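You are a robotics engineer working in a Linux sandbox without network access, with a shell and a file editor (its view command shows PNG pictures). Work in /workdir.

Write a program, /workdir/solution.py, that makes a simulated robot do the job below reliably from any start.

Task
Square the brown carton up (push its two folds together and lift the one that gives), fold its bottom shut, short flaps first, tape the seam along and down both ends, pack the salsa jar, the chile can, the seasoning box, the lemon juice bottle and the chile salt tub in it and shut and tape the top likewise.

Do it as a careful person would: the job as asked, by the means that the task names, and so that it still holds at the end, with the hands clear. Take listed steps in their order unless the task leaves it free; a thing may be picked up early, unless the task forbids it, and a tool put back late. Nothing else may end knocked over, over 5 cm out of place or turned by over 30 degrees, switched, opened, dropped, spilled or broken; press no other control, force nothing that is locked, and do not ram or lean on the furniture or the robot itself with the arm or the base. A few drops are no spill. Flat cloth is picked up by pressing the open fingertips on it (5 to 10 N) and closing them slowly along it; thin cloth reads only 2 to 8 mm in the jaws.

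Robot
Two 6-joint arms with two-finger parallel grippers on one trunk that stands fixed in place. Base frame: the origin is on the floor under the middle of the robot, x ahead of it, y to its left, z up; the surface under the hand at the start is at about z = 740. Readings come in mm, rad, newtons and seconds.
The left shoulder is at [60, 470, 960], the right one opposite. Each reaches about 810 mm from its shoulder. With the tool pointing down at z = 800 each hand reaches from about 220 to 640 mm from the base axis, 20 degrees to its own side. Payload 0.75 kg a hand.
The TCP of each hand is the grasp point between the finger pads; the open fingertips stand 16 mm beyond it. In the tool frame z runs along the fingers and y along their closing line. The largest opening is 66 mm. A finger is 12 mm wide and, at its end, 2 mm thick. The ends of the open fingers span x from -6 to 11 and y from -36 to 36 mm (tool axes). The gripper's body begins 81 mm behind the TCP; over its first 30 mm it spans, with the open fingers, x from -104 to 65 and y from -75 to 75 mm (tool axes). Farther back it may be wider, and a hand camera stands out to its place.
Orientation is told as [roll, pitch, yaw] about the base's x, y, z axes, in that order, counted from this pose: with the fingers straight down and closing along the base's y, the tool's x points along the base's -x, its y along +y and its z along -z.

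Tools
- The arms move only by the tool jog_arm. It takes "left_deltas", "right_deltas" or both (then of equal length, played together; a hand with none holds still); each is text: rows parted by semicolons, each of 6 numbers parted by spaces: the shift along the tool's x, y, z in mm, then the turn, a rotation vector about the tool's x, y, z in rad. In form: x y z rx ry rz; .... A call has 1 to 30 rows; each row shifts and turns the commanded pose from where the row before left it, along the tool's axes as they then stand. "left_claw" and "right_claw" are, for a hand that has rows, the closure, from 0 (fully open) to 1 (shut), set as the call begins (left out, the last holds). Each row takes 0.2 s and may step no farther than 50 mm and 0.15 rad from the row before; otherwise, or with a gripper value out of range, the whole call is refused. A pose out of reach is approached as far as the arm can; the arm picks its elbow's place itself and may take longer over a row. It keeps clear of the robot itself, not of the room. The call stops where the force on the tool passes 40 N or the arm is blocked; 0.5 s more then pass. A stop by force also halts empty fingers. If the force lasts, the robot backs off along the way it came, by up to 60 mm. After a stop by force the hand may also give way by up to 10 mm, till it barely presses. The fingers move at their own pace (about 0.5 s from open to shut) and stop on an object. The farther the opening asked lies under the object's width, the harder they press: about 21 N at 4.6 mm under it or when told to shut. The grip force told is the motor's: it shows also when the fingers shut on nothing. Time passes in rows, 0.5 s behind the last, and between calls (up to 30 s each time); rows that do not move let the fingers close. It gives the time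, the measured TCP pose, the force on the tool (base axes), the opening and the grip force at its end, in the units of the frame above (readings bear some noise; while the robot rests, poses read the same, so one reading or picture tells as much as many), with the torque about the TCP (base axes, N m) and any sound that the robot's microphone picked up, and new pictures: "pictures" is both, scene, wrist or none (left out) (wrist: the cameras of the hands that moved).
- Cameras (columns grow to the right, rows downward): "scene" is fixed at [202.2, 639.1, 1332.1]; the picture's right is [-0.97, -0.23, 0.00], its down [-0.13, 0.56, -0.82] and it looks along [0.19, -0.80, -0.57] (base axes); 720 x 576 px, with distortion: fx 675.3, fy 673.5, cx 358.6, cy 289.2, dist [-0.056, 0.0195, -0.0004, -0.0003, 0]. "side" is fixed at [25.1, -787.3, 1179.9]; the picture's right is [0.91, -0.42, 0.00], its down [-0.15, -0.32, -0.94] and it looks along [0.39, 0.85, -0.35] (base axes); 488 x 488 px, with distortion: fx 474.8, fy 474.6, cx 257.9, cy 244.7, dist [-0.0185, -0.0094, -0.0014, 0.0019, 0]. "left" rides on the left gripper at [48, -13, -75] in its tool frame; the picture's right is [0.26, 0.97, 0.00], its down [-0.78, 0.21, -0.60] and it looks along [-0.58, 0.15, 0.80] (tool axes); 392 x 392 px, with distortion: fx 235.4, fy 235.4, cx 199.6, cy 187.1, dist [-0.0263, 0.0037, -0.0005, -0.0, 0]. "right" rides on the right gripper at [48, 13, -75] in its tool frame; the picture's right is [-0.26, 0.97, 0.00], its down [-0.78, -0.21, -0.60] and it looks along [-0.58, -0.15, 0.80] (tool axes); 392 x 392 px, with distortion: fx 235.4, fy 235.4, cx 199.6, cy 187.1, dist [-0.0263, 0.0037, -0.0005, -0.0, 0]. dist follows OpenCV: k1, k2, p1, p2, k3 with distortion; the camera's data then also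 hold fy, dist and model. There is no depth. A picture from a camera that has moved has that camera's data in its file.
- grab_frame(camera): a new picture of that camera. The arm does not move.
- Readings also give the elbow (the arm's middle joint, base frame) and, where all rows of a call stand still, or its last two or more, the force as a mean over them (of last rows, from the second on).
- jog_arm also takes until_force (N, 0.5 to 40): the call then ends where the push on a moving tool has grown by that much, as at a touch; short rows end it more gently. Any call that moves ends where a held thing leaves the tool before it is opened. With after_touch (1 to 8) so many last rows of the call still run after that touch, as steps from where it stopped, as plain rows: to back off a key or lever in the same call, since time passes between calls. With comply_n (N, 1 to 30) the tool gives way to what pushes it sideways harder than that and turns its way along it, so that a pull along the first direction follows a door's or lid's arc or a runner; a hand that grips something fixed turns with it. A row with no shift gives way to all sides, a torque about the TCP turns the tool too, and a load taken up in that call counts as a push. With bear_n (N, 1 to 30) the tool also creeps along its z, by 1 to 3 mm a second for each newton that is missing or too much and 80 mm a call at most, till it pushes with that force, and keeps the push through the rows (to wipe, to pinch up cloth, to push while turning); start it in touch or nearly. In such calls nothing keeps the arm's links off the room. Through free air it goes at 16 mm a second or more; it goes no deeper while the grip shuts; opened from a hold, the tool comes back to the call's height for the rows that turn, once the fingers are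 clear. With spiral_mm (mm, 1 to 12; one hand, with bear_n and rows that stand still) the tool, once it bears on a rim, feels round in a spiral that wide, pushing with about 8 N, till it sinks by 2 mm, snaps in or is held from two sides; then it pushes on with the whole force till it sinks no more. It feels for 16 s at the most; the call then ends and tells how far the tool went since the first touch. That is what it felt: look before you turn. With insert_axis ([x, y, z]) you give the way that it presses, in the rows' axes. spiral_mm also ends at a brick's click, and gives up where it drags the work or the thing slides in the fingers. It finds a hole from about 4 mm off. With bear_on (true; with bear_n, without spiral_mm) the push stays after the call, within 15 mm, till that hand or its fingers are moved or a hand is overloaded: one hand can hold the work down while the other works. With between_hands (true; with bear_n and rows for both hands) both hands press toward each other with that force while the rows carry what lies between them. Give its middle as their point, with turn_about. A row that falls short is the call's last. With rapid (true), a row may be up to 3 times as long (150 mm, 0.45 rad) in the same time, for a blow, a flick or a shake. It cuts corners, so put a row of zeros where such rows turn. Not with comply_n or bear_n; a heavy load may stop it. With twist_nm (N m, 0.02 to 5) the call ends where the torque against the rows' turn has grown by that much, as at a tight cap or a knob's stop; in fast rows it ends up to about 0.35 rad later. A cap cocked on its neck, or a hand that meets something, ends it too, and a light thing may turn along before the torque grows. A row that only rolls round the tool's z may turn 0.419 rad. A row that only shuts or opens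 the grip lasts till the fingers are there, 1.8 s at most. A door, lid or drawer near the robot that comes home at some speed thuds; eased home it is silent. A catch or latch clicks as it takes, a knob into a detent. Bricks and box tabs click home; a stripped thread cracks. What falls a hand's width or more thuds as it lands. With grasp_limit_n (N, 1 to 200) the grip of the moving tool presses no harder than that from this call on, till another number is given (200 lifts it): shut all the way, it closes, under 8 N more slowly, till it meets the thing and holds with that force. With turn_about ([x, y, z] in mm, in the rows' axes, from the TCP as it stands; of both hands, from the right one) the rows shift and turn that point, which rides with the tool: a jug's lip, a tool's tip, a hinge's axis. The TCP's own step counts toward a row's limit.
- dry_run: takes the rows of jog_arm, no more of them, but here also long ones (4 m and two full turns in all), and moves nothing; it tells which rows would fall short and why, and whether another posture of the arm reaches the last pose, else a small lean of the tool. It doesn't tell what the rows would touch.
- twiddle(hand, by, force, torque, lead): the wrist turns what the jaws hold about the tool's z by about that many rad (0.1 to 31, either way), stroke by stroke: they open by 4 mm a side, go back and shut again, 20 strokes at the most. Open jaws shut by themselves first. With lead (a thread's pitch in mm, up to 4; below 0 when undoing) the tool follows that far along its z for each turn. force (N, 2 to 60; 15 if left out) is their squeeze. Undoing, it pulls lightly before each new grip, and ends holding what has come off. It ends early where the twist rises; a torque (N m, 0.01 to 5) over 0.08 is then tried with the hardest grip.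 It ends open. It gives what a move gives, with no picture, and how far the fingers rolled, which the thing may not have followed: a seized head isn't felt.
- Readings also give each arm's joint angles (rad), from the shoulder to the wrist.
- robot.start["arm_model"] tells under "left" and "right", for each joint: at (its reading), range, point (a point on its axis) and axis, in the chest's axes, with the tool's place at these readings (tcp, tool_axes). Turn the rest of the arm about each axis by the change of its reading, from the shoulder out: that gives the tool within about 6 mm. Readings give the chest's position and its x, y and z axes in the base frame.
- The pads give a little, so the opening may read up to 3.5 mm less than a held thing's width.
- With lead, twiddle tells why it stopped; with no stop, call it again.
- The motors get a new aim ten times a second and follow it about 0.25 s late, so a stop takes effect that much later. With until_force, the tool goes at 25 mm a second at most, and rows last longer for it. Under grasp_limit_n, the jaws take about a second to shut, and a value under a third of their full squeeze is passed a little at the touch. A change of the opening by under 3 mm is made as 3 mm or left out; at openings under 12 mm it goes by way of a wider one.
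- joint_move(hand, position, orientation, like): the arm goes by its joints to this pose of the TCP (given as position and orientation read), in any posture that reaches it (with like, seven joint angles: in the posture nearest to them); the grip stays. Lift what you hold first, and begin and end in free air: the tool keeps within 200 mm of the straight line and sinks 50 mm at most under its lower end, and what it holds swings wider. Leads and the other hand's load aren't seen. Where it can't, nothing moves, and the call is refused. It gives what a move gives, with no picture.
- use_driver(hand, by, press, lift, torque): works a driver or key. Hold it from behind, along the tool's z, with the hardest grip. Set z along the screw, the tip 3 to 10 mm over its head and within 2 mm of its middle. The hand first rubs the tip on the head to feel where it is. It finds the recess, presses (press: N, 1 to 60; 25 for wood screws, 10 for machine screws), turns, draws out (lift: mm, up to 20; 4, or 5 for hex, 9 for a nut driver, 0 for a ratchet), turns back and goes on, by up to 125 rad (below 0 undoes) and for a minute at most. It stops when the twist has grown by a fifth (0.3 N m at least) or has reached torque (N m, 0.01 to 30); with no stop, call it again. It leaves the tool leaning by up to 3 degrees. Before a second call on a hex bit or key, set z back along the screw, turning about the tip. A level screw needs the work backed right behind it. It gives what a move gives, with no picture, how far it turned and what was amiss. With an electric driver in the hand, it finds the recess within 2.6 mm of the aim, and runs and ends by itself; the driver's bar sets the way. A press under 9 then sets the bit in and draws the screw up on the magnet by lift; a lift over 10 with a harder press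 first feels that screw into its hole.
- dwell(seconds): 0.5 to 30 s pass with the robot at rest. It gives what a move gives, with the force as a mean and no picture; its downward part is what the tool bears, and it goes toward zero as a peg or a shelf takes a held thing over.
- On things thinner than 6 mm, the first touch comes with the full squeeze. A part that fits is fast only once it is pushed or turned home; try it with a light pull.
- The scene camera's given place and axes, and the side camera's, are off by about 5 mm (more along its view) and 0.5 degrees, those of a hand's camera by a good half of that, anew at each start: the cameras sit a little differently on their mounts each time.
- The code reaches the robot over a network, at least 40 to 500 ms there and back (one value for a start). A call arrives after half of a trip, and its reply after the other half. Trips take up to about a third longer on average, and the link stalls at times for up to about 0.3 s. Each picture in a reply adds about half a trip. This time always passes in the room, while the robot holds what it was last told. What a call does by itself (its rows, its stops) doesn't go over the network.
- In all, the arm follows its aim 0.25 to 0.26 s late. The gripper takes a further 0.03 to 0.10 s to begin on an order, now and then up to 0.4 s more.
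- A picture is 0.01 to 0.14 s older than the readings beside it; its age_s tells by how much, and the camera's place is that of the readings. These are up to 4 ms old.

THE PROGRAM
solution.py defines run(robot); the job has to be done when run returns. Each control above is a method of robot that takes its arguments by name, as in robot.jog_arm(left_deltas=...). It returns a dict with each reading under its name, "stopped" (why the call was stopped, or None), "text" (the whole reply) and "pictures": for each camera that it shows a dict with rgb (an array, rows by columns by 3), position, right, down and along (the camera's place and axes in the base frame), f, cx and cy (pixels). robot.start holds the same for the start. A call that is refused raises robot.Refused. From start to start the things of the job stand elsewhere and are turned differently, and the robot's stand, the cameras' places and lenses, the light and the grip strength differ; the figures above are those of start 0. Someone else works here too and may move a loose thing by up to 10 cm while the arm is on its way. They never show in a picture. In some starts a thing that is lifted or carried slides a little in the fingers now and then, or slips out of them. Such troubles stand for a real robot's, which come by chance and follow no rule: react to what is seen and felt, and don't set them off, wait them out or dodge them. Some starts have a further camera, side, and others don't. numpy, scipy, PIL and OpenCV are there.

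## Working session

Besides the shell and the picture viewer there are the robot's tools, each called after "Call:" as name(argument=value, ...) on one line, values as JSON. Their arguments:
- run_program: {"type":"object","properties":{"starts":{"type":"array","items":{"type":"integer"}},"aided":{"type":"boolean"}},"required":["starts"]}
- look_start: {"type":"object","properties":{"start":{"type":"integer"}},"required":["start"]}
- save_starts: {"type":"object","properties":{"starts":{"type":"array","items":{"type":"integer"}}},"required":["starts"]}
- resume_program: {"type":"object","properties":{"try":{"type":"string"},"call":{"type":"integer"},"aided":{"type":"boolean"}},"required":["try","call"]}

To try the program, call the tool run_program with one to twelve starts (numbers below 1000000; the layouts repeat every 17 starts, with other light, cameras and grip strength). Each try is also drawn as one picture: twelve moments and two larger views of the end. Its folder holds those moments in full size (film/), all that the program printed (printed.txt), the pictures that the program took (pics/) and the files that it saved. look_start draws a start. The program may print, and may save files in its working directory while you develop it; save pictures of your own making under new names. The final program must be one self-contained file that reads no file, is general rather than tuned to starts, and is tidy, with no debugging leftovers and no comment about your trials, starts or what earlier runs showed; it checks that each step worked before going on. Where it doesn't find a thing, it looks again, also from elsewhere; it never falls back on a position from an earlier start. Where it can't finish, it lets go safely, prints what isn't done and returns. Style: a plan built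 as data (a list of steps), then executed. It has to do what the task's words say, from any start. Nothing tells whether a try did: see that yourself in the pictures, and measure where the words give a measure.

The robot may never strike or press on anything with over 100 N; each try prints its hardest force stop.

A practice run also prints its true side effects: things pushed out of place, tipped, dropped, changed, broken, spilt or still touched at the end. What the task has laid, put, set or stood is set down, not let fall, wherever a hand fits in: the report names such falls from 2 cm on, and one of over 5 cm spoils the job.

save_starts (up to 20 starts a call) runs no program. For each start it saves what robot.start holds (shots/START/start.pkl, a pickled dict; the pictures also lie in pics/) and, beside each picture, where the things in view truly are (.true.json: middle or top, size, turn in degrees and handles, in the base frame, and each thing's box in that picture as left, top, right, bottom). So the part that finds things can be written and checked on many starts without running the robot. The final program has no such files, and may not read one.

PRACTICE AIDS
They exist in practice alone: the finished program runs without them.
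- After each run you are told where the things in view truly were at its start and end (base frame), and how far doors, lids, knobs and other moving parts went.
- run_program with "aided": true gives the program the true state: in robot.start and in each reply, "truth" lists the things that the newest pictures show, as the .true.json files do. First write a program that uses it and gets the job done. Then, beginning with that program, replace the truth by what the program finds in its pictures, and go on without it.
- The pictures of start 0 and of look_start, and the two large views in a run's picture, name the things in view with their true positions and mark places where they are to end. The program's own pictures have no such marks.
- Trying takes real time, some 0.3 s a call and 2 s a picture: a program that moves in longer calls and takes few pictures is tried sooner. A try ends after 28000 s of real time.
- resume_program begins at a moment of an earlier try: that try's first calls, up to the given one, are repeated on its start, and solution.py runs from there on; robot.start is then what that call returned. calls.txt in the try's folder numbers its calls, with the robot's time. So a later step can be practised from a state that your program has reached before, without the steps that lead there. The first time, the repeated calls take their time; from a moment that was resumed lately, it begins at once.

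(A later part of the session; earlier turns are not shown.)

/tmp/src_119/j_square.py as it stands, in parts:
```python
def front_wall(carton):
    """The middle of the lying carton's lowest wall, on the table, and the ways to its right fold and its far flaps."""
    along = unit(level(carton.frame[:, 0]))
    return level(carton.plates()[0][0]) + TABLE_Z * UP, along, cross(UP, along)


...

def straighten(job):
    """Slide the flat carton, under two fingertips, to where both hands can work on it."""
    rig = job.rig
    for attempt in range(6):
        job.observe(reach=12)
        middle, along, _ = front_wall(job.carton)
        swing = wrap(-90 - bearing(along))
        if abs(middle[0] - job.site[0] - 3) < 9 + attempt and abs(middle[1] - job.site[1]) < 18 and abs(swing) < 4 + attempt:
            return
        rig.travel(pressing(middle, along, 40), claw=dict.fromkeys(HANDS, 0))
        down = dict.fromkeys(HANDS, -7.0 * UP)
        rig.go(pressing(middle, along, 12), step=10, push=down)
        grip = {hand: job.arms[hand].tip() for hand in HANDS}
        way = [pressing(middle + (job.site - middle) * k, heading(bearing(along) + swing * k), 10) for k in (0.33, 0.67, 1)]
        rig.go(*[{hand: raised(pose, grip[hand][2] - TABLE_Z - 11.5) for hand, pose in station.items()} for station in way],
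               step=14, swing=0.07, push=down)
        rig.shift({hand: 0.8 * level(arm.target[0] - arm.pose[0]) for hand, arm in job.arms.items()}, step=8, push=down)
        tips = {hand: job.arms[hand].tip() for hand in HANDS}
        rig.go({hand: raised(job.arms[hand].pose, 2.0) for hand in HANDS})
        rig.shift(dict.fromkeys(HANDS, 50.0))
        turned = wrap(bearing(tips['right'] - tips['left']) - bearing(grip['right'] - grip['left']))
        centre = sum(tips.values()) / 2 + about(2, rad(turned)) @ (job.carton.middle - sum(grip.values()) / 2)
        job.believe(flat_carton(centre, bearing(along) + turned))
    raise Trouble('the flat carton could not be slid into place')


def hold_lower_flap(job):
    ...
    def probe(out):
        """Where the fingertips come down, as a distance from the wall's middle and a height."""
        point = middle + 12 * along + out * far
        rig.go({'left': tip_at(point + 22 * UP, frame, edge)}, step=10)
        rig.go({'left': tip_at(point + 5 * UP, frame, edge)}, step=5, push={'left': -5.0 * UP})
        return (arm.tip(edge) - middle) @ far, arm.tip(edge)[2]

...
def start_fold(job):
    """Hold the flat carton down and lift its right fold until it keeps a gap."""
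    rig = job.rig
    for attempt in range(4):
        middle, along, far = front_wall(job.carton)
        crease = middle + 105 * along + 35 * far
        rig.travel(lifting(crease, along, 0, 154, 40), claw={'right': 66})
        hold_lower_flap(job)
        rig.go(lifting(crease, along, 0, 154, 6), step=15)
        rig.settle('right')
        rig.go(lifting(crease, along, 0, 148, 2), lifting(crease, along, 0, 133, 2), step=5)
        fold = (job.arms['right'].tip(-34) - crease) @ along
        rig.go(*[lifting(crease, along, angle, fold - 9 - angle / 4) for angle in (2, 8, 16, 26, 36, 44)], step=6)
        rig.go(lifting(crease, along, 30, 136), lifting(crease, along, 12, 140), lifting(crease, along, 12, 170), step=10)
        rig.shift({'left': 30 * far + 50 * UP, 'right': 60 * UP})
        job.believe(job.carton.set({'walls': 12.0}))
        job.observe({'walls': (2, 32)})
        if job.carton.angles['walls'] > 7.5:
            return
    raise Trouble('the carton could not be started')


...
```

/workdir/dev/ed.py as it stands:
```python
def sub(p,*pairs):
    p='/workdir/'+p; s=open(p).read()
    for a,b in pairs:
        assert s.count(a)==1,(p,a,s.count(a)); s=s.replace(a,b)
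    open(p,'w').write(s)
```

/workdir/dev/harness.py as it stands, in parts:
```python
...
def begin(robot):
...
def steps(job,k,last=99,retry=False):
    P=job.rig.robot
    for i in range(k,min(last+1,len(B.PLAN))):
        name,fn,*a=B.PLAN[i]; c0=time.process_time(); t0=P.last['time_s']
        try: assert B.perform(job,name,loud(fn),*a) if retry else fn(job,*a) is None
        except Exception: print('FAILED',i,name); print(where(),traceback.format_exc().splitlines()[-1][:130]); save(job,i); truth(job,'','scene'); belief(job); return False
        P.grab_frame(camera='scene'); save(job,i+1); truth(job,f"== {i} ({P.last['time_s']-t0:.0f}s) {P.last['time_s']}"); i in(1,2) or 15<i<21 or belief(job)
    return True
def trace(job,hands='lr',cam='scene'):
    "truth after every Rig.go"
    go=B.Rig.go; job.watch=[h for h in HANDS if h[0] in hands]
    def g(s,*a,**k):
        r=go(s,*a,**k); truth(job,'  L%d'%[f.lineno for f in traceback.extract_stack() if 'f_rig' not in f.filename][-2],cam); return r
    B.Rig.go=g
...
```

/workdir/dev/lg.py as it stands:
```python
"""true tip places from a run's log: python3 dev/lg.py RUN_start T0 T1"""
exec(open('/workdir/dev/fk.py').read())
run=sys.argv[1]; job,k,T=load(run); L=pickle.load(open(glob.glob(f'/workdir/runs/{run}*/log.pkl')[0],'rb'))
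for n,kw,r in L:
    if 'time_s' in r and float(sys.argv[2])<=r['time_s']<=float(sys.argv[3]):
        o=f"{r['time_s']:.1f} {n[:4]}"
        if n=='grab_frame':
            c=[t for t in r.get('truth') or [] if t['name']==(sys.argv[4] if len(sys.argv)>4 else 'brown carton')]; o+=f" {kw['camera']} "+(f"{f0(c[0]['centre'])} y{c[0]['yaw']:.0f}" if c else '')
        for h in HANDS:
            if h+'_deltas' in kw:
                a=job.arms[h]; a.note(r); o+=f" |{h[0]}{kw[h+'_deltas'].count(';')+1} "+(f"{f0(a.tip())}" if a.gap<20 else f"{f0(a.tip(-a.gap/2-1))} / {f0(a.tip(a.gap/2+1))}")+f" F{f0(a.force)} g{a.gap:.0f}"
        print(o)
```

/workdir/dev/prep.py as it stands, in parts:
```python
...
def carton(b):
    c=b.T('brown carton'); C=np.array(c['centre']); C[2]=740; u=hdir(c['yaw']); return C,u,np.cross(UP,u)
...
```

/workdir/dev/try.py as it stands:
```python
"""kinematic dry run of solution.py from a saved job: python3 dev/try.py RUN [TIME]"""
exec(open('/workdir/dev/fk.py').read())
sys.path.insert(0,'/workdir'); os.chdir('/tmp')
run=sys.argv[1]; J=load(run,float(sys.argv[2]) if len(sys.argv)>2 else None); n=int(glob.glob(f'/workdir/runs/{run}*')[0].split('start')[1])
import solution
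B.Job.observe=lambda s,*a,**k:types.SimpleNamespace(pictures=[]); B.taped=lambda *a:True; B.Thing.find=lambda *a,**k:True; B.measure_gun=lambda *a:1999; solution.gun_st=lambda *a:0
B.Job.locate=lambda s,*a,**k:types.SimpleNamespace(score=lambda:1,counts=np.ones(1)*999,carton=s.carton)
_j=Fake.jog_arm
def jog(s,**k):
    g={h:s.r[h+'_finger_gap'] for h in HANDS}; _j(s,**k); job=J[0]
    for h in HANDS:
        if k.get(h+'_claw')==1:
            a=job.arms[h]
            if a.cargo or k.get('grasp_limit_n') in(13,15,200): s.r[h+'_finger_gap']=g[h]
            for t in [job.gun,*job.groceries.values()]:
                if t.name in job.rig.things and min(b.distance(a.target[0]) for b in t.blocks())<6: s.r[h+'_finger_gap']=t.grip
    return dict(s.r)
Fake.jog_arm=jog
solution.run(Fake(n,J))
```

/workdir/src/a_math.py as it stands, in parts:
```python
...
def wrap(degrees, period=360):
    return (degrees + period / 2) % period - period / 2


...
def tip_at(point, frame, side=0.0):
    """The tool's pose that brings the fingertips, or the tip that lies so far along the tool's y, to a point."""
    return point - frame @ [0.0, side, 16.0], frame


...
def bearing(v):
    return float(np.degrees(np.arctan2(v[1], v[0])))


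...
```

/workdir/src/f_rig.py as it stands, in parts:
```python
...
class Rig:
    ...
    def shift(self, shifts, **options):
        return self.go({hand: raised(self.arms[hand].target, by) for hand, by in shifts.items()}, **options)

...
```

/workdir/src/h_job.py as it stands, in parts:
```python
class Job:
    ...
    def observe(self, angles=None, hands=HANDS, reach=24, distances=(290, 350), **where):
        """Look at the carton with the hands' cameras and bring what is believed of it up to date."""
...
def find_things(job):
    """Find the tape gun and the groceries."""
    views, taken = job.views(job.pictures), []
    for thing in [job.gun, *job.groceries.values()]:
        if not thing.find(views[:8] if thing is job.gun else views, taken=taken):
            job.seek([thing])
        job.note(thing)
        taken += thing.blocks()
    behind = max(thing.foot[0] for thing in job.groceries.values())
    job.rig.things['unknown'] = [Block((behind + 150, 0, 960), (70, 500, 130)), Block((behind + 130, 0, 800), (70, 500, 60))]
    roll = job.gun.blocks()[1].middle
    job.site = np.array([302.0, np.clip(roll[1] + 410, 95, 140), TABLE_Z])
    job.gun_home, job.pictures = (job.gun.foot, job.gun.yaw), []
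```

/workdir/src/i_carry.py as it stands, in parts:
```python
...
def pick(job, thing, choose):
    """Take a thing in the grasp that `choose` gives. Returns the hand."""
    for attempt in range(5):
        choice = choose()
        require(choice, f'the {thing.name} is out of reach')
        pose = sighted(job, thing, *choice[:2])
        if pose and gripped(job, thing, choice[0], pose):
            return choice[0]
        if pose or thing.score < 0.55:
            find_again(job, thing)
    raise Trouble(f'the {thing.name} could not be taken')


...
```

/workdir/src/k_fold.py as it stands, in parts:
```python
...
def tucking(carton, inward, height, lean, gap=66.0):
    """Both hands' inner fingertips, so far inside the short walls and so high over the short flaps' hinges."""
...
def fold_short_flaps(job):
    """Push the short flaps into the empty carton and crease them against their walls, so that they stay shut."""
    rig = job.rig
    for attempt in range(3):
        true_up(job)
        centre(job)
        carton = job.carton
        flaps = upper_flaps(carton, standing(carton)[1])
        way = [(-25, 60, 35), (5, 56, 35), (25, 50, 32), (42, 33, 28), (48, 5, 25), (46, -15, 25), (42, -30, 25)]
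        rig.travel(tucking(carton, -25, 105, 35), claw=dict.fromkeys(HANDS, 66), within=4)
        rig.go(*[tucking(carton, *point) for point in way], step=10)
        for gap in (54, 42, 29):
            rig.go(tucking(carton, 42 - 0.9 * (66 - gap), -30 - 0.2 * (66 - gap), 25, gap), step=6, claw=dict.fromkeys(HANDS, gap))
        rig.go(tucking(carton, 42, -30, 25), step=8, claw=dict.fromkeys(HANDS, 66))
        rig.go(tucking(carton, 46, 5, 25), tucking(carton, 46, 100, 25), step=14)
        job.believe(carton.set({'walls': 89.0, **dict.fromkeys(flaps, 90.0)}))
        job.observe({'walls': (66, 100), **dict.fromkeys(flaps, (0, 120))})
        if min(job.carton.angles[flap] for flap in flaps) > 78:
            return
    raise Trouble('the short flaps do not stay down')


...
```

```bash
cd /workdir; for d in runs/121_start1[3-6] runs/125_start* runs/127_start{51,35,36}; do echo "$d $(grep -h '^== [34] ' $d/full.txt | tr '\n' ' ')"; done; t0=$(grep '^== 3 ' runs/127_start51/full.txt | cut -d' ' -f4);  t1=$(grep '^== 4 ' runs/127_start51/full.txt | cut -d' ' -f4); python3 dev/lg.py 127_start51 $t0 $t1; for r in 125_start20 125_start19; do t0=$(grep '^== 3 ' runs/$r/full.txt | cut -d' ' -f4);  t1=$(grep '^== 4 ' runs/$r/full.txt | cut -d' ' -f4); python3 dev/lg.py $r $t0 $t1 | grep "|l[0-9]* .* g0$"; done
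```

```text
runs/121_start13 == 3 (17s) 172.9 t=173 C 307,135,742 y-91 t0 a=2 == 4 (39s) 211.6 t=212 C 312,136,742 y-92 t0 a=16 
runs/121_start14 == 3 (27s) 147.4 t=147 C 310,92,742 y-88 t0 a=2 == 4 (26s) 173.4 t=173 C 315,95,742 y-89 t0 a=16 
runs/121_start15 == 3 (31s) 130.4 t=130 C 311,91,742 y-85 t0 a=2 == 4 (31s) 161.5 t=162 C 318,87,742 y-86 t0 a=16 
runs/121_start16 == 3 (26s) 142.5 t=142 C 315,95,742 y-88 t0 a=2 == 4 (26s) 168.8 t=169 C 319,97,742 y-88 t0 a=15 
runs/125_start18 == 3 (27s) 114.3 t=114 C 325,93,742 y-88 t0 a=2 == 4 (25s) 139.3 t=139 C 328,91,742 y-88 t0 a=16 
runs/125_start19 == 3 (22s) 106.1 t=106 C 318,141,742 y-91 t0 a=2 == 4 (24s) 130.4 t=130 C 322,143,742 y-92 t0 a=15 
runs/125_start20 == 3 (45s) 157.5 t=158 C 313,137,742 y-88 t0 a=2 == 4 (29s) 186.9 t=187 C 316,143,742 y-89 t0 a=15 
runs/125_start21 == 3 (42s) 187.9 t=188 C 312,92,742 y-85 t0 a=2 == 4 (27s) 214.7 t=215 C 314,94,742 y-85 t0 a=16 
runs/127_start51 == 3 (18s) 150.0 t=150 C 312,97,742 y-88 t0 a=2 == 4 (30s) 180.0 t=180 C 320,94,742 y-89 t0 a=16 
runs/127_start35 == 3 (28s) 121.0 t=121 C 321,96,742 y-87 t0 a=2 == 4 (50s) 171.2 t=171 C 322,107,742 y-87 t0 a=16 
runs/127_start36 == 3 (27s) 122.9 t=123 C 315,141,742 y-90 t0 a=2 == 4 (34s) 157.4 t=157 C 324,141,742 y-91 t0 a=16 
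150.0 jog_ |l7 311,153,997 / 311,205,955 F2,-2,-6 g66 |r7 339,-82,992 / 399,-51,994 F2,1,-6 g66
153.0 jog_ |r8 358,-155,787 / 355,-94,816 F1,0,4 g66
155.2 jog_ |l8 419,86,781 F-15,11,4 g0
156.5 jog_ |l3 423,86,760 F-14,9,4 g0
157.9 jog_ |l4 427,84,753 F-16,12,19 g0
159.0 jog_ |l2 434,86,759 F-11,7,1 g0
160.4 jog_ |l4 435,84,752 F-8,8,19 g0
161.7 jog_ |l2 436,85,756 F1,-2,-6 g0
163.1 jog_ |l4 438,84,752 F-11,9,20 g0
164.2 jog_ |l2 439,88,754 F7,-5,-7 g0
165.6 jog_ |l4 441,88,745 F-17,13,14 g0
166.5 jog_ |l1 441,88,745 F2,-0,19 g0
167.7 jog_ |r3 354,-162,746 / 352,-101,775 F1,1,5 g66
169.3 jog_ |r5 359,-155,740 / 361,-93,768 F-15,-19,14 g66
174.0 jog_ |r20 360,-109,824 / 360,-47,852 F-0,-4,-6 g66
177.2 jog_ |r13 357,-178,773 / 356,-116,802 F7,6,-7 g66
178.3 jog_ |l2 471,90,794 F-20,12,2 g0 |r2 357,-176,834 / 357,-114,863 F-1,1,-6 g66
180.0 jog_ |l5 335,112,1021 / 397,128,998 F14,-14,3 g66 |r5 314,-156,959 / 315,-103,1001 F2,2,-4 g66
164.2 jog_ |l8 418,130,777 F-13,7,3 g0
165.8 jog_ |l3 425,131,761 F-12,7,4 g0
167.4 jog_ |l4 427,130,754 F-13,10,20 g0
168.7 jog_ |l2 436,132,764 F-10,4,1 g0
170.4 jog_ |l4 436,134,748 F-12,9,16 g0
172.0 jog_ |l3 436,133,748 F-8,2,10 g0
110.9 jog_ |l9 422,126,781 F-14,8,4 g0
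112.0 jog_ |l3 428,122,765 F-14,9,4 g0
113.4 jog_ |l4 428,121,755 F-16,12,20 g0
114.4 jog_ |l2 435,121,765 F-9,5,0 g0
115.8 jog_ |l4 437,121,748 F-16,10,13 g0
117.1 jog_ |l3 438,121,748 F-10,7,18 g0
```

```bash
cd /workdir; cat > /tmp/e.py <<'E'
exec(open('/workdir/dev/ed.py').read())
sub('src/h_job.py',("np.clip(roll[1] + 410, 95, 140)","np.clip(roll[1] + 410, 112, 140)"))
sub('src/j_square.py',
('''def straighten(job):
''','''def in_place(job, slack):
    """Whether the flat carton lies where both hands can work on it."""
    middle, along, _ = front_wall(job.carton)
    return abs(middle[0] - job.site[0] - 3) < 9 + slack and abs(middle[1] - job.site[1]) < 18 and abs(wrap(-90 - bearing(along))) < 4 + slack


def straighten(job):
'''),
('''        middle, along, _ = front_wall(job.carton)
        swing = wrap(-90 - bearing(along))
        if abs(middle[0] - job.site[0] - 3) < 9 + attempt and abs(middle[1] - job.site[1]) < 18 and abs(swing) < 4 + attempt:
            return
''','''        if in_place(job, attempt):
            return
        middle, along, _ = front_wall(job.carton)
        swing = wrap(-90 - bearing(along))
'''),
("rig.go({'left': tip_at(point + 22 * UP, frame, edge)}, step=10)","rig.go({'left': tip_at(point + 31 * UP, frame, edge)}, step=10)"),
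("rig.go({'left': tip_at(point + 5 * UP, frame, edge)}, step=5,","rig.go({'left': tip_at(point + 5 * UP, frame, edge)}, step=5.3,"),
('''    for attempt in range(4):
        middle, along, far = front_wall(job.carton)
        crease''','''    for attempt in range(5):
        if job.carton.angles['walls'] > 8:
            return
        if not in_place(job, 5):
            straighten(job)
        middle, along, far = front_wall(job.carton)
        crease'''),
("rig.shift({'left': 30 * far + 50 * UP, 'right': 60 * UP})","rig.shift({'left': 18 * far - 25 * along + 55 * UP, 'right': 60 * UP})"),
('''        job.observe({'walls': (2, 32)})
        if job.carton.angles['walls'] > 7.5:
            return
''','''        job.observe({'walls': (2, 32)})
'''),
)
sub('src/k_fold.py',
('''        for gap in (54, 42, 29):
            rig.go(tucking(carton, 42 - 0.9 * (66 - gap), -30 - 0.2 * (66 - gap), 25, gap), step=6, claw=dict.fromkeys(HANDS, gap))
''','''        for *point, gap in ((31, -32, 25, 54), (20, -35, 25, 42), (9, -37, 23, 29), (3, -37, 18, 22), (1, -37, 16, 18)):
            rig.go(tucking(carton, *point, gap), step=6, claw=dict.fromkeys(HANDS, gap))
'''))
E
python3 /tmp/e.py; cat dev/ed.py; cat > solution.py <<'E'
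import sys,io; sys.path.insert(0,'/workdir/dev')
from harness import *
def run(robot):
    out=sys.stdout; sys.stdout=open('full.txt','w')
    try:
        job,k=begin(robot)
        if steps(job,k,7,retry=True):
            trace(job)
            steps(job,8,9)
    finally:
        sys.stdout.close(); sys.stdout=out; L=open('full.txt').read().splitlines()
        print('\n'.join(l[:110] for l in L if l.startswith(('== 3','== 4','== 8','== 9','FAIL','Trou'))))
E
for r in 127_start51 127_start36 127_start35; do t=$(grep '^== 3 ' runs/$r/full.txt | cut -d' ' -f4); timeout 200 python3 dev/try.py $r $t 2>&1 | tail -5; done
```

```text
def sub(p,*pairs):
    p='/workdir/'+p; s=open(p).read()
    for a,b in pairs:
        assert s.count(a)==1,(p,a,s.count(a)); s=s.replace(a,b)
    open(p,'w').write(s)
Trouble in the step "lift the right fold": the lower flap could not be held
Trouble in the step "lift the right fold": 'types.SimpleNamespace' object has no attribute 'scores'
Trouble in the step "lift the right fold": 'types.SimpleNamespace' object has no attribute 'scores'
Trouble in the step "lift the right fold": 'types.SimpleNamespace' object has no attribute 'scores'
FAILED 4 lift the right fold
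Trouble in the step "lift the right fold": the lower flap could not be held
Trouble in the step "lift the right fold": 'types.SimpleNamespace' object has no attribute 'scores'
Trouble in the step "lift the right fold": 'types.SimpleNamespace' object has no attribute 'scores'
Trouble in the step "lift the right fold": 'types.SimpleNamespace' object has no attribute 'scores'
FAILED 4 lift the right fold
Trouble in the step "lift the right fold": the lower flap could not be held
Trouble in the step "lift the right fold": 'types.SimpleNamespace' object has no attribute 'scores'
Trouble in the step "lift the right fold": 'types.SimpleNamespace' object has no attribute 'scores'
Trouble in the step "lift the right fold": 'types.SimpleNamespace' object has no attribute 'scores'
FAILED 4 lift the right fold
```

```bash
cd /workdir; sed -i 's/if steps(job,k,7,retry=True):/if k>7 or steps(job,k,7,retry=True):/' solution.py; for r in 127_start51 127_start36 127_start35; do t=$(grep '^== 7 ' runs/$r/full.txt | cut -d' ' -f4); timeout 200 python3 dev/try.py $r $t 2>&1 | tail -3;  cat /tmp/full.txt | grep -v "^  L" | cut -c1-150 | tail -5; done
```

```text
== 8 (33s) 32.89999999999999 t=33 
== 9 (16s) 48.59999999999999 t=49  |l tip 269,134,1001 d2,-2,-1 F0,0,-0 g30
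== 8 (33s) 32.89999999999999 t=33 
   b 240,-1,864 y-85 a=89 LB=90 RB=90
== 9 (16s) 48.59999999999999 t=49  |l tip 269,134,1001 d2,-2,-1 F0,0,-0 g30
   b 240,-1,864 y-85 a=89 BB=25 FB=25 LB=90 RB=90
== 8 (33s) 32.89999999999999 t=33 
== 9 (17s) 49.499999999999986 t=49  |l tip 271,133,1000 d1,-1,1 F-1,1,-0 g30
== 8 (33s) 32.89999999999999 t=33 
   b 240,-1,864 y-85 a=89 LB=90 RB=90
== 9 (17s) 49.499999999999986 t=49  |l tip 271,133,1000 d1,-1,1 F-1,1,-0 g30
   b 240,-1,864 y-85 a=89 BB=25 FB=25 LB=90 RB=90
== 8 (33s) 32.69999999999999 t=33 
== 9 (17s) 49.29999999999998 t=49  |l tip 270,133,1000 d1,-1,1 F0,-0,0 g30
== 8 (33s) 32.69999999999999 t=33 
   b 240,-1,864 y-85 a=89 LB=90 RB=90
== 9 (17s) 49.29999999999998 t=49  |l tip 270,133,1000 d1,-1,1 F0,-0,0 g30
   b 240,-1,864 y-85 a=89 BB=25 FB=25 LB=90 RB=90
```

Call:
run_program(starts=[34,37,38,17], aided=true)

```text
start 34: the program ran to its end; ended at 360 s after 248 calls; force stops 0; side effects: kit salsa is still touched; kit chiles is still touched; kit mix is still touched; kit juice is still touched; picture: runs/128_start34/film.png
truly, at the start (base frame, mm): brown carton middle [344.0, -85.0, 742.0], turned -122.0 degrees; salsa jar middle [342.0, 190.0, 778.0], turned 100.0 degrees; brown carton inside top [304.0, -60.0, 813.0], turned -122.0 degrees; chile can middle [251.0, 164.0, 770.0], turned -148.0 degrees; seasoning box middle [386.0, 105.0, 779.0], turned 142.0 degrees; lemon juice bottle middle [493.0, 44.0, 782.0], turned 34.0 degrees; chile salt tub middle [582.0, -267.0, 781.0], turned -111.0 degrees; brown carton left bottom flap middle [290.0, -11.0, 748.0], turned to 0.0 degrees (shut 90.0, open 0.0); brown carton left wall middle [363.0, -55.0, 748.0], turned to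 2.0 degrees (shut 90.0, open 0.0); brown carton front bottom flap middle [269.0, -38.0, 742.0], turned to 0.0 degrees (shut 90.0, open 0.0); brown carton left top flap middle [435.0, -100.0, 748.0], turned to 0.0 degrees (shut 90.0, open 0.0); brown carton front top flap middle [420.0, -132.0, 742.0], turned to 0.0 degrees (shut 90.0, open 0.0); brown carton back wall middle [271.0, -204.0, 751.0], turned to 178.0 degrees (shut 90.0, open 0.0); brown carton back top flap middle [346.0, -251.0, 751.0], turned to 0.0 degrees (shut 90.0, open 0.0); brown carton right wall middle [252.0, -234.0, 744.0], turned to 2.0 degrees (shut 90.0, open 0.0); brown carton back bottom flap middle [195.0, -157.0, 751.0], turned to 0.0 degrees (shut 90.0, open 0.0)
truly, at the end (base frame, mm): brown carton middle [239.0, 3.0, 864.0], turned -86.0 degrees; salsa jar middle [15.0, 195.0, 871.0], turned -51.0 degrees; brown carton inside top [310.0, 8.0, 911.0], turned -86.0 degrees; chile can middle [104.0, 264.0, 863.0], turned 122.0 degrees; seasoning box middle [16.0, 300.0, 872.0], turned -159.0 degrees; lemon juice bottle middle [-22.0, 145.0, 854.0], turned -115.0 degrees; chile salt tub middle [582.0, -267.0, 781.0], turned -111.0 degrees; brown carton left bottom flap middle [304.0, 76.0, 909.0], turned to 96.3 degrees (shut 90.0, open 0.0); brown carton right bottom flap middle [317.0, -67.0, 909.0], turned to 96.0 degrees (shut 90.0, open 0.0); brown carton front bottom flap middle [252.0, 4.0, 950.0], turned to 22.3 degrees (shut 90.0, open 0.0); brown carton back bottom flap middle [369.0, 5.0, 950.0], turned to 22.2 degrees (shut 90.0, open 0.0); brown carton left wall middle [304.0, 111.0, 864.0], turned to 87.2 degrees (shut 90.0, open 0.0); brown carton right wall middle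 [318.0, -102.0, 864.0], turned to 87.2 degrees (shut 90.0, open 0.0); brown carton back wall middle [382.0, 6.0, 864.0], turned to 92.8 degrees (shut 90.0, open 0.0); brown carton left top flap middle [304.0, 111.0, 779.0], turned to 0.3 degrees (shut 90.0, open 0.0); brown carton right top flap middle [317.0, -102.0, 779.0], turned to 0.0 degrees (shut 90.0, open 0.0)
truly, parts that move: brown carton left bottom flap turns from 90 (shut) to 0 (open) degrees: 0 at the start, 0 to 169.3 on the way, 96.3 at the end; brown carton left wall turns from 90 (shut) to 0 (open) degrees: 2 at the start, 2 to 135 on the way, 87.2 at the end; brown carton front bottom flap turns from 90 (shut) to 0 (open) degrees: 0 at the start, 0 to 29.7 on the way, 22.3 at the end; brown carton left top flap turns from 90 (shut) to 0 (open) degrees: 0 at the start, 0 to 0.5 on the way, 0.3 at the end; brown carton front top flap turns from 90 (shut) to 0 (open) degrees: 0 at the start, 0 to 0 on the way, 0 at the end; brown carton back wall turns from 90 (shut) to 0 (open) degrees: 178 at the start, 45 to 178 on the way, 92.8 at the end; brown carton back top flap turns from 90 (shut) to 0 (open) degrees: 0 at the start, 0 to 1.1 on the way, 1.1 at the end; brown carton right wall turns from 90 (shut) to 0 (open) degrees: 2 at the start, 2 to 135 on the way, 87.2 at the end
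Trouble in the step "make room on the table": the arm was stopped: stopped in row 4 (left hand): the held thin
Trouble in taking stock: the fallen lemon juice bottle is out of reach
== 3 (15s) 216.1 t=216 C 314,107,742 y-91 t0 a=2
== 4 (24s) 240.5 t=240 C 314,109,742 y-90 t0 a=16
== 8 (38s) 341.5 t=342 C 237,4,864 y-86 t90 a=87 LB=110 RB=110
== 9 (18s) 359.3 t=359 C 239,3,864 y-86 t90 a=87 BB=22 FB=22 LB=96 RB=96

start 37: the program ran to its end; ended at 278 s after 188 calls; force stops 0; side effects: kit salsa is still touched; kit mix is still touched; picture: runs/128_start37/film.png
truly, at the start (base frame, mm): brown carton middle [404.0, 55.0, 742.0], turned -89.0 degrees; salsa jar middle [427.0, 267.0, 778.0], turned -60.0 degrees; brown carton inside top [357.0, 54.0, 813.0], turned -89.0 degrees; chile can middle [629.0, 299.0, 770.0], turned -127.0 degrees; seasoning box middle [587.0, 184.0, 779.0], turned -15.0 degrees; lemon juice bottle middle [598.0, 68.0, 782.0], turned 70.0 degrees; chile salt tub middle [601.0, -116.0, 781.0], turned -91.0 degrees; brown carton back bottom flap middle [317.0, -87.0, 751.0], turned to 0.0 degrees (shut 90.0, open 0.0); brown carton back wall middle [406.0, -85.0, 751.0], turned to 178.0 degrees (shut 90.0, open 0.0); brown carton right bottom flap middle [322.0, -122.0, 744.0], turned to -0.0 degrees (shut 90.0, open 0.0); brown carton right wall middle [407.0, -121.0, 744.0], turned to 2.0 degrees (shut 90.0, open 0.0); brown carton front bottom flap middle [315.0, 53.0, 742.0], turned to 0.0 degrees (shut 90.0, open 0.0); brown carton back top flap middle [495.0, -84.0, 751.0], turned to 0.0 degrees (shut 90.0, open 0.0); brown carton left bottom flap middle [318.0, 88.0, 748.0], turned to 0.0 degrees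 (shut 90.0, open 0.0); bamboo stake middle [642.0, 470.0, 852.0], turned -90.0 degrees; brown carton left wall middle [403.0, 90.0, 748.0], turned to 2.0 degrees (shut 90.0, open 0.0)
truly, at the end (base frame, mm): brown carton middle [234.0, 2.0, 864.0], turned -90.0 degrees; salsa jar middle [108.0, 264.0, 871.0], turned 179.0 degrees; brown carton inside top [305.0, 2.0, 911.0], turned -90.0 degrees; chile can middle [629.0, 299.0, 770.0], turned -127.0 degrees; seasoning box middle [17.0, 195.0, 872.0], turned 44.0 degrees; lemon juice bottle middle [598.0, 68.0, 782.0], turned 70.0 degrees; chile salt tub middle [601.0, -116.0, 781.0], turned -91.0 degrees; brown carton right bottom flap middle [307.0, -72.0, 910.0], turned to 95.5 degrees (shut 90.0, open 0.0); brown carton left bottom flap middle [304.0, 70.0, 910.0], turned to 95.7 degrees (shut 90.0, open 0.0); brown carton back bottom flap middle [365.0, -4.0, 950.0], turned to 20.9 degrees (shut 90.0, open 0.0); brown carton front bottom flap middle [247.0, 2.0, 950.0], turned to 22.5 degrees (shut 90.0, open 0.0); brown carton left wall middle [305.0, 106.0, 864.0], turned to 87.2 degrees (shut 90.0, open 0.0); brown carton right wall middle [306.0, -108.0, 864.0], turned to 87.2 degrees (shut 90.0, open 0.0); brown carton back wall middle [377.0, -4.0, 864.0], turned to 92.8 degrees (shut 90.0, open 0.0); brown carton left top flap middle [305.0, 106.0, 779.0], turned to 0.4 degrees (shut 90.0, open 0.0); brown carton right top flap middle [306.0, -108.0, 779.0], turned to -0.0 degrees (shut 90.0, open 0.0)
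truly, parts that move: brown carton back bottom flap turns from 90 (shut) to 0 (open) degrees: 0 at the start, -8.4 to 28.4 on the way, 20.9 at the end; brown carton back wall turns from 90 (shut) to 0 (open) degrees: 178 at the start, 45 to 178 on the way, 92.8 at the end; brown carton right bottom flap turns from 90 (shut) to 0 (open) degrees: -0 at the start, -0 to 170.9 on the way, 95.5 at the end; brown carton right wall turns from 90 (shut) to 0 (open) degrees: 2 at the start, 2 to 135 on the way, 87.2 at the end; brown carton front bottom flap turns from 90 (shut) to 0 (open) degrees: 0 at the start, 0 to 29.2 on the way, 22.5 at the end; brown carton back top flap turns from 90 (shut) to 0 (open) degrees: 0 at the start, 0 to 0.1 on the way, 0.1 at the end; brown carton left bottom flap turns from 90 (shut) to 0 (open) degrees: 0 at the start, 0 to 169.1 on the way, 95.7 at the end; brown carton left wall turns from 90 (shut) to 0 (open) degrees: 2 at the start, 2 to 135 on the way, 87.2 at the end
== 3 (27s) 121.5 t=122 C 312,137,742 y-88 t0 a=2
== 4 (28s) 149.1 t=149 C 312,141,742 y-88 t0 a=16
== 8 (40s) 255.9 t=256 C 237,1,864 y-88 t90 a=88 LB=96 RB=96
== 9 (21s) 277.0 t=277 C 234,2,864 y-90 t90 a=87 BB=21 FB=22 LB=96 RB=96

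start 38: the program ran to its end; ended at 339 s after 198 calls; force stops 0; side effects: kit salsa is still touched; kit chiles is still touched; kit mix is still touched; picture: runs/128_start38/film.png
truly, at the start (base frame, mm): brown carton middle [324.0, -75.0, 742.0], turned -84.0 degrees; salsa jar middle [461.0, 183.0, 778.0], turned 30.0 degrees; brown carton inside top [277.0, -81.0, 813.0], turned -84.0 degrees; chile can middle [288.0, 139.0, 770.0], turned 96.0 degrees; seasoning box middle [501.0, 21.0, 779.0], turned -35.0 degrees; lemon juice bottle middle [496.0, -118.0, 782.0], turned -69.0 degrees; chile salt tub middle [516.0, -221.0, 781.0], turned 165.0 degrees; brown carton left wall middle [320.0, -40.0, 748.0], turned to 2.0 degrees (shut 90.0, open 0.0); brown carton left top flap middle [405.0, -31.0, 748.0], turned to 0.0 degrees (shut 90.0, open 0.0); brown carton left bottom flap middle [236.0, -50.0, 748.0], turned to 0.0 degrees (shut 90.0, open 0.0); brown carton front bottom flap middle [236.0, -85.0, 742.0], turned to 0.0 degrees (shut 90.0, open 0.0); brown carton back bottom flap middle [251.0, -224.0, 751.0], turned to 0.0 degrees (shut 90.0, open 0.0); brown carton front top flap middle [413.0, -66.0, 742.0], turned to 0.0 degrees (shut 90.0, open 0.0); brown carton back wall middle [340.0, -214.0, 751.0], turned to 178.0 degrees (shut 90.0, open 0.0); brown carton right bottom flap middle [259.0, -259.0, 744.0], turned to -0.0 degrees (shut 90.0, open 0.0); brown carton right wall middle [344.0, -250.0, 744.0], turned to 2.0 degrees (shut 90.0, open 0.0)
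truly, at the end (base frame, mm): brown carton middle [237.0, -2.0, 864.0], turned -88.0 degrees; salsa jar middle [104.0, 295.0, 871.0], turned -120.0 degrees; brown carton inside top [308.0, 1.0, 911.0], turned -88.0 degrees; chile can middle [104.0, 188.0, 863.0], turned 36.0 degrees; seasoning box middle [17.0, 191.0, 872.0], turned 25.0 degrees; lemon juice bottle middle [496.0, -118.0, 782.0], turned -69.0 degrees; chile salt tub middle [516.0, -221.0, 781.0], turned 165.0 degrees; brown carton left bottom flap middle [305.0, 70.0, 907.0], turned to 99.5 degrees (shut 90.0, open 0.0); brown carton right bottom flap middle [312.0, -73.0, 907.0], turned to 99.8 degrees (shut 90.0, open 0.0); brown carton front bottom flap middle [250.0, -2.0, 950.0], turned to 21.8 degrees (shut 90.0, open 0.0); brown carton back bottom flap middle [367.0, -2.0, 950.0], turned to 22.0 degrees (shut 90.0, open 0.0); brown carton left wall middle [304.0, 105.0, 864.0], turned to 88.0 degrees (shut 90.0, open 0.0); brown carton right wall middle [313.0, -108.0, 864.0], turned to 88.0 degrees (shut 90.0, open 0.0); brown carton back wall middle [380.0, -1.0, 864.0], turned to 92.0 degrees (shut 90.0, open 0.0); brown carton left top flap middle [304.0, 105.0, 779.0], turned to 0.1 degrees (shut 90.0, open 0.0); brown carton right top flap middle [313.0, -108.0, 779.0], turned to 0.1 degrees (shut 90.0, open 0.0)
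truly, parts that move: brown carton left wall turns from 90 (shut) to 0 (open) degrees: 2 at the start, 2 to 135 on the way, 88 at the end; brown carton left top flap turns from 90 (shut) to 0 (open) degrees: 0 at the start, 0 to 0.6 on the way, 0.1 at the end; brown carton left bottom flap turns from 90 (shut) to 0 (open) degrees: 0 at the start, 0 to 169.2 on the way, 99.5 at the end; brown carton front bottom flap turns from 90 (shut) to 0 (open) degrees: 0 at the start, -1 to 29.6 on the way, 21.8 at the end; brown carton back bottom flap turns from 90 (shut) to 0 (open) degrees: 0 at the start, -12.9 to 28.9 on the way, 22 at the end; brown carton front top flap turns from 90 (shut) to 0 (open) degrees: 0 at the start, -0.1 to 0 on the way, 0 at the end; brown carton back wall turns from 90 (shut) to 0 (open) degrees: 178 at the start, 45 to 178 on the way, 92 at the end; brown carton right bottom flap turns from 90 (shut) to 0 (open) degrees: -0 at the start, -0 to 171 on the way, 99.8 at the end
== 3 (31s) 157.9 t=158 C 313,109,742 y-87 t0 a=2
== 4 (36s) 194.0 t=194 a=17
== 8 (45s) 313.9 t=314 C 239,-2,864 y-87 t90 a=87 LB=114 RB=114
== 9 (23s) 336.9 t=337 C 237,-2,864 y-88 t90 a=88 BB=22 FB=22 LB=100 RB=100

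start 17: the program ran to its end; ended at 456 s after 292 calls; force stops 0; side effects: kit salsa is still touched; kit chiles is still touched; kit mix is still touched; kit juice is still touched; picture: runs/128_start17/film.png
truly, at the start (base frame, mm): brown carton middle [344.0, -85.0, 742.0], turned -122.0 degrees; salsa jar middle [342.0, 190.0, 778.0], turned 100.0 degrees; brown carton inside top [304.0, -60.0, 813.0], turned -122.0 degrees; chile can middle [251.0, 164.0, 770.0], turned -148.0 degrees; seasoning box middle [386.0, 105.0, 779.0], turned 142.0 degrees; lemon juice bottle middle [493.0, 44.0, 782.0], turned 34.0 degrees; chile salt tub middle [582.0, -267.0, 781.0], turned -111.0 degrees; brown carton back wall middle [271.0, -204.0, 751.0], turned to 178.0 degrees (shut 90.0, open 0.0); brown carton left wall middle [363.0, -55.0, 748.0], turned to 2.0 degrees (shut 90.0, open 0.0); brown carton back top flap middle [346.0, -251.0, 751.0], turned to 0.0 degrees (shut 90.0, open 0.0); brown carton front top flap middle [420.0, -132.0, 742.0], turned to 0.0 degrees (shut 90.0, open 0.0); brown carton left top flap middle [435.0, -100.0, 748.0], turned to 0.0 degrees (shut 90.0, open 0.0); brown carton back bottom flap middle [195.0, -157.0, 751.0], turned to 0.0 degrees (shut 90.0, open 0.0); brown carton right wall middle [252.0, -234.0, 744.0], turned to 2.0 degrees (shut 90.0, open 0.0); brown carton front bottom flap middle [269.0, -38.0, 742.0], turned to 0.0 degrees (shut 90.0, open 0.0); brown carton left bottom flap middle [290.0, -11.0, 748.0], turned to 0.0 degrees (shut 90.0, open 0.0)
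truly, at the end (base frame, mm): brown carton middle [235.0, 9.0, 864.0], turned -86.0 degrees; salsa jar middle [105.0, 334.0, 871.0], turned -20.0 degrees; brown carton inside top [307.0, 14.0, 911.0], turned -86.0 degrees; chile can middle [105.0, 230.0, 863.0], turned 151.0 degrees; seasoning box middle [15.0, 194.0, 872.0], turned 154.0 degrees; lemon juice bottle middle [-76.0, 197.0, 875.0], turned -147.0 degrees; chile salt tub middle [582.0, -267.0, 781.0], turned -111.0 degrees; brown carton left bottom flap middle [301.0, 83.0, 909.0], turned to 97.5 degrees (shut 90.0, open 0.0); brown carton right bottom flap middle [312.0, -60.0, 909.0], turned to 96.5 degrees (shut 90.0, open 0.0); brown carton back bottom flap middle [365.0, 12.0, 950.0], turned to 22.0 degrees (shut 90.0, open 0.0); brown carton front bottom flap middle [249.0, 10.0, 950.0], turned to 22.5 degrees (shut 90.0, open 0.0); brown carton left wall middle [300.0, 118.0, 864.0], turned to 87.8 degrees (shut 90.0, open 0.0); brown carton right wall middle [313.0, -95.0, 864.0], turned to 87.8 degrees (shut 90.0, open 0.0); brown carton back wall middle [379.0, 13.0, 864.0], turned to 92.2 degrees (shut 90.0, open 0.0); brown carton left top flap middle [300.0, 118.0, 779.0], turned to 0.2 degrees (shut 90.0, open 0.0); brown carton right top flap middle [313.0, -95.0, 779.0], turned to -0.0 degrees (shut 90.0, open 0.0)
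truly, parts that move: brown carton back wall turns from 90 (shut) to 0 (open) degrees: 178 at the start, 45 to 178 on the way, 92.2 at the end; brown carton left wall turns from 90 (shut) to 0 (open) degrees: 2 at the start, 2 to 135 on the way, 87.8 at the end; brown carton back top flap turns from 90 (shut) to 0 (open) degrees: 0 at the start, 0 to 0.9 on the way, 0.9 at the end; brown carton front top flap turns from 90 (shut) to 0 (open) degrees: 0 at the start, -0.1 to 0 on the way, 0 at the end; brown carton left top flap turns from 90 (shut) to 0 (open) degrees: 0 at the start, 0 to 0.6 on the way, 0.2 at the end; brown carton back bottom flap turns from 90 (shut) to 0 (open) degrees: 0 at the start, -16 to 28.5 on the way, 22 at the end; brown carton right wall turns from 90 (shut) to 0 (open) degrees: 2 at the start, 2 to 135 on the way, 87.8 at the end; brown carton front bottom flap turns from 90 (shut) to 0 (open) degrees: 0 at the start, 0 to 29.7 on the way, 22.5 at the end
Trouble in the step "make room on the table": the arm was stopped: stopped in row 1 (left hand): the held thin
Trouble in the step "make room on the table": the arm was stopped: stopped in row 8 (left hand): the held thin
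Trouble in the step "make room on the table": the arm was stopped: stopped in row 1 (left hand): the held thin
== 3 (18s) 295.6 t=296 C 311,111,742 y-90 t0 a=2
== 4 (30s) 325.1 t=325 C 313,110,742 y-90 t0 a=16
== 8 (42s) 434.1 t=434 C 235,8,864 y-86 t90 a=88 LB=98 RB=97
== 9 (20s) 454.1 t=454 C 235,9,864 y-86 t90 a=88 BB=22 FB=22 LB=98 RB=96
```

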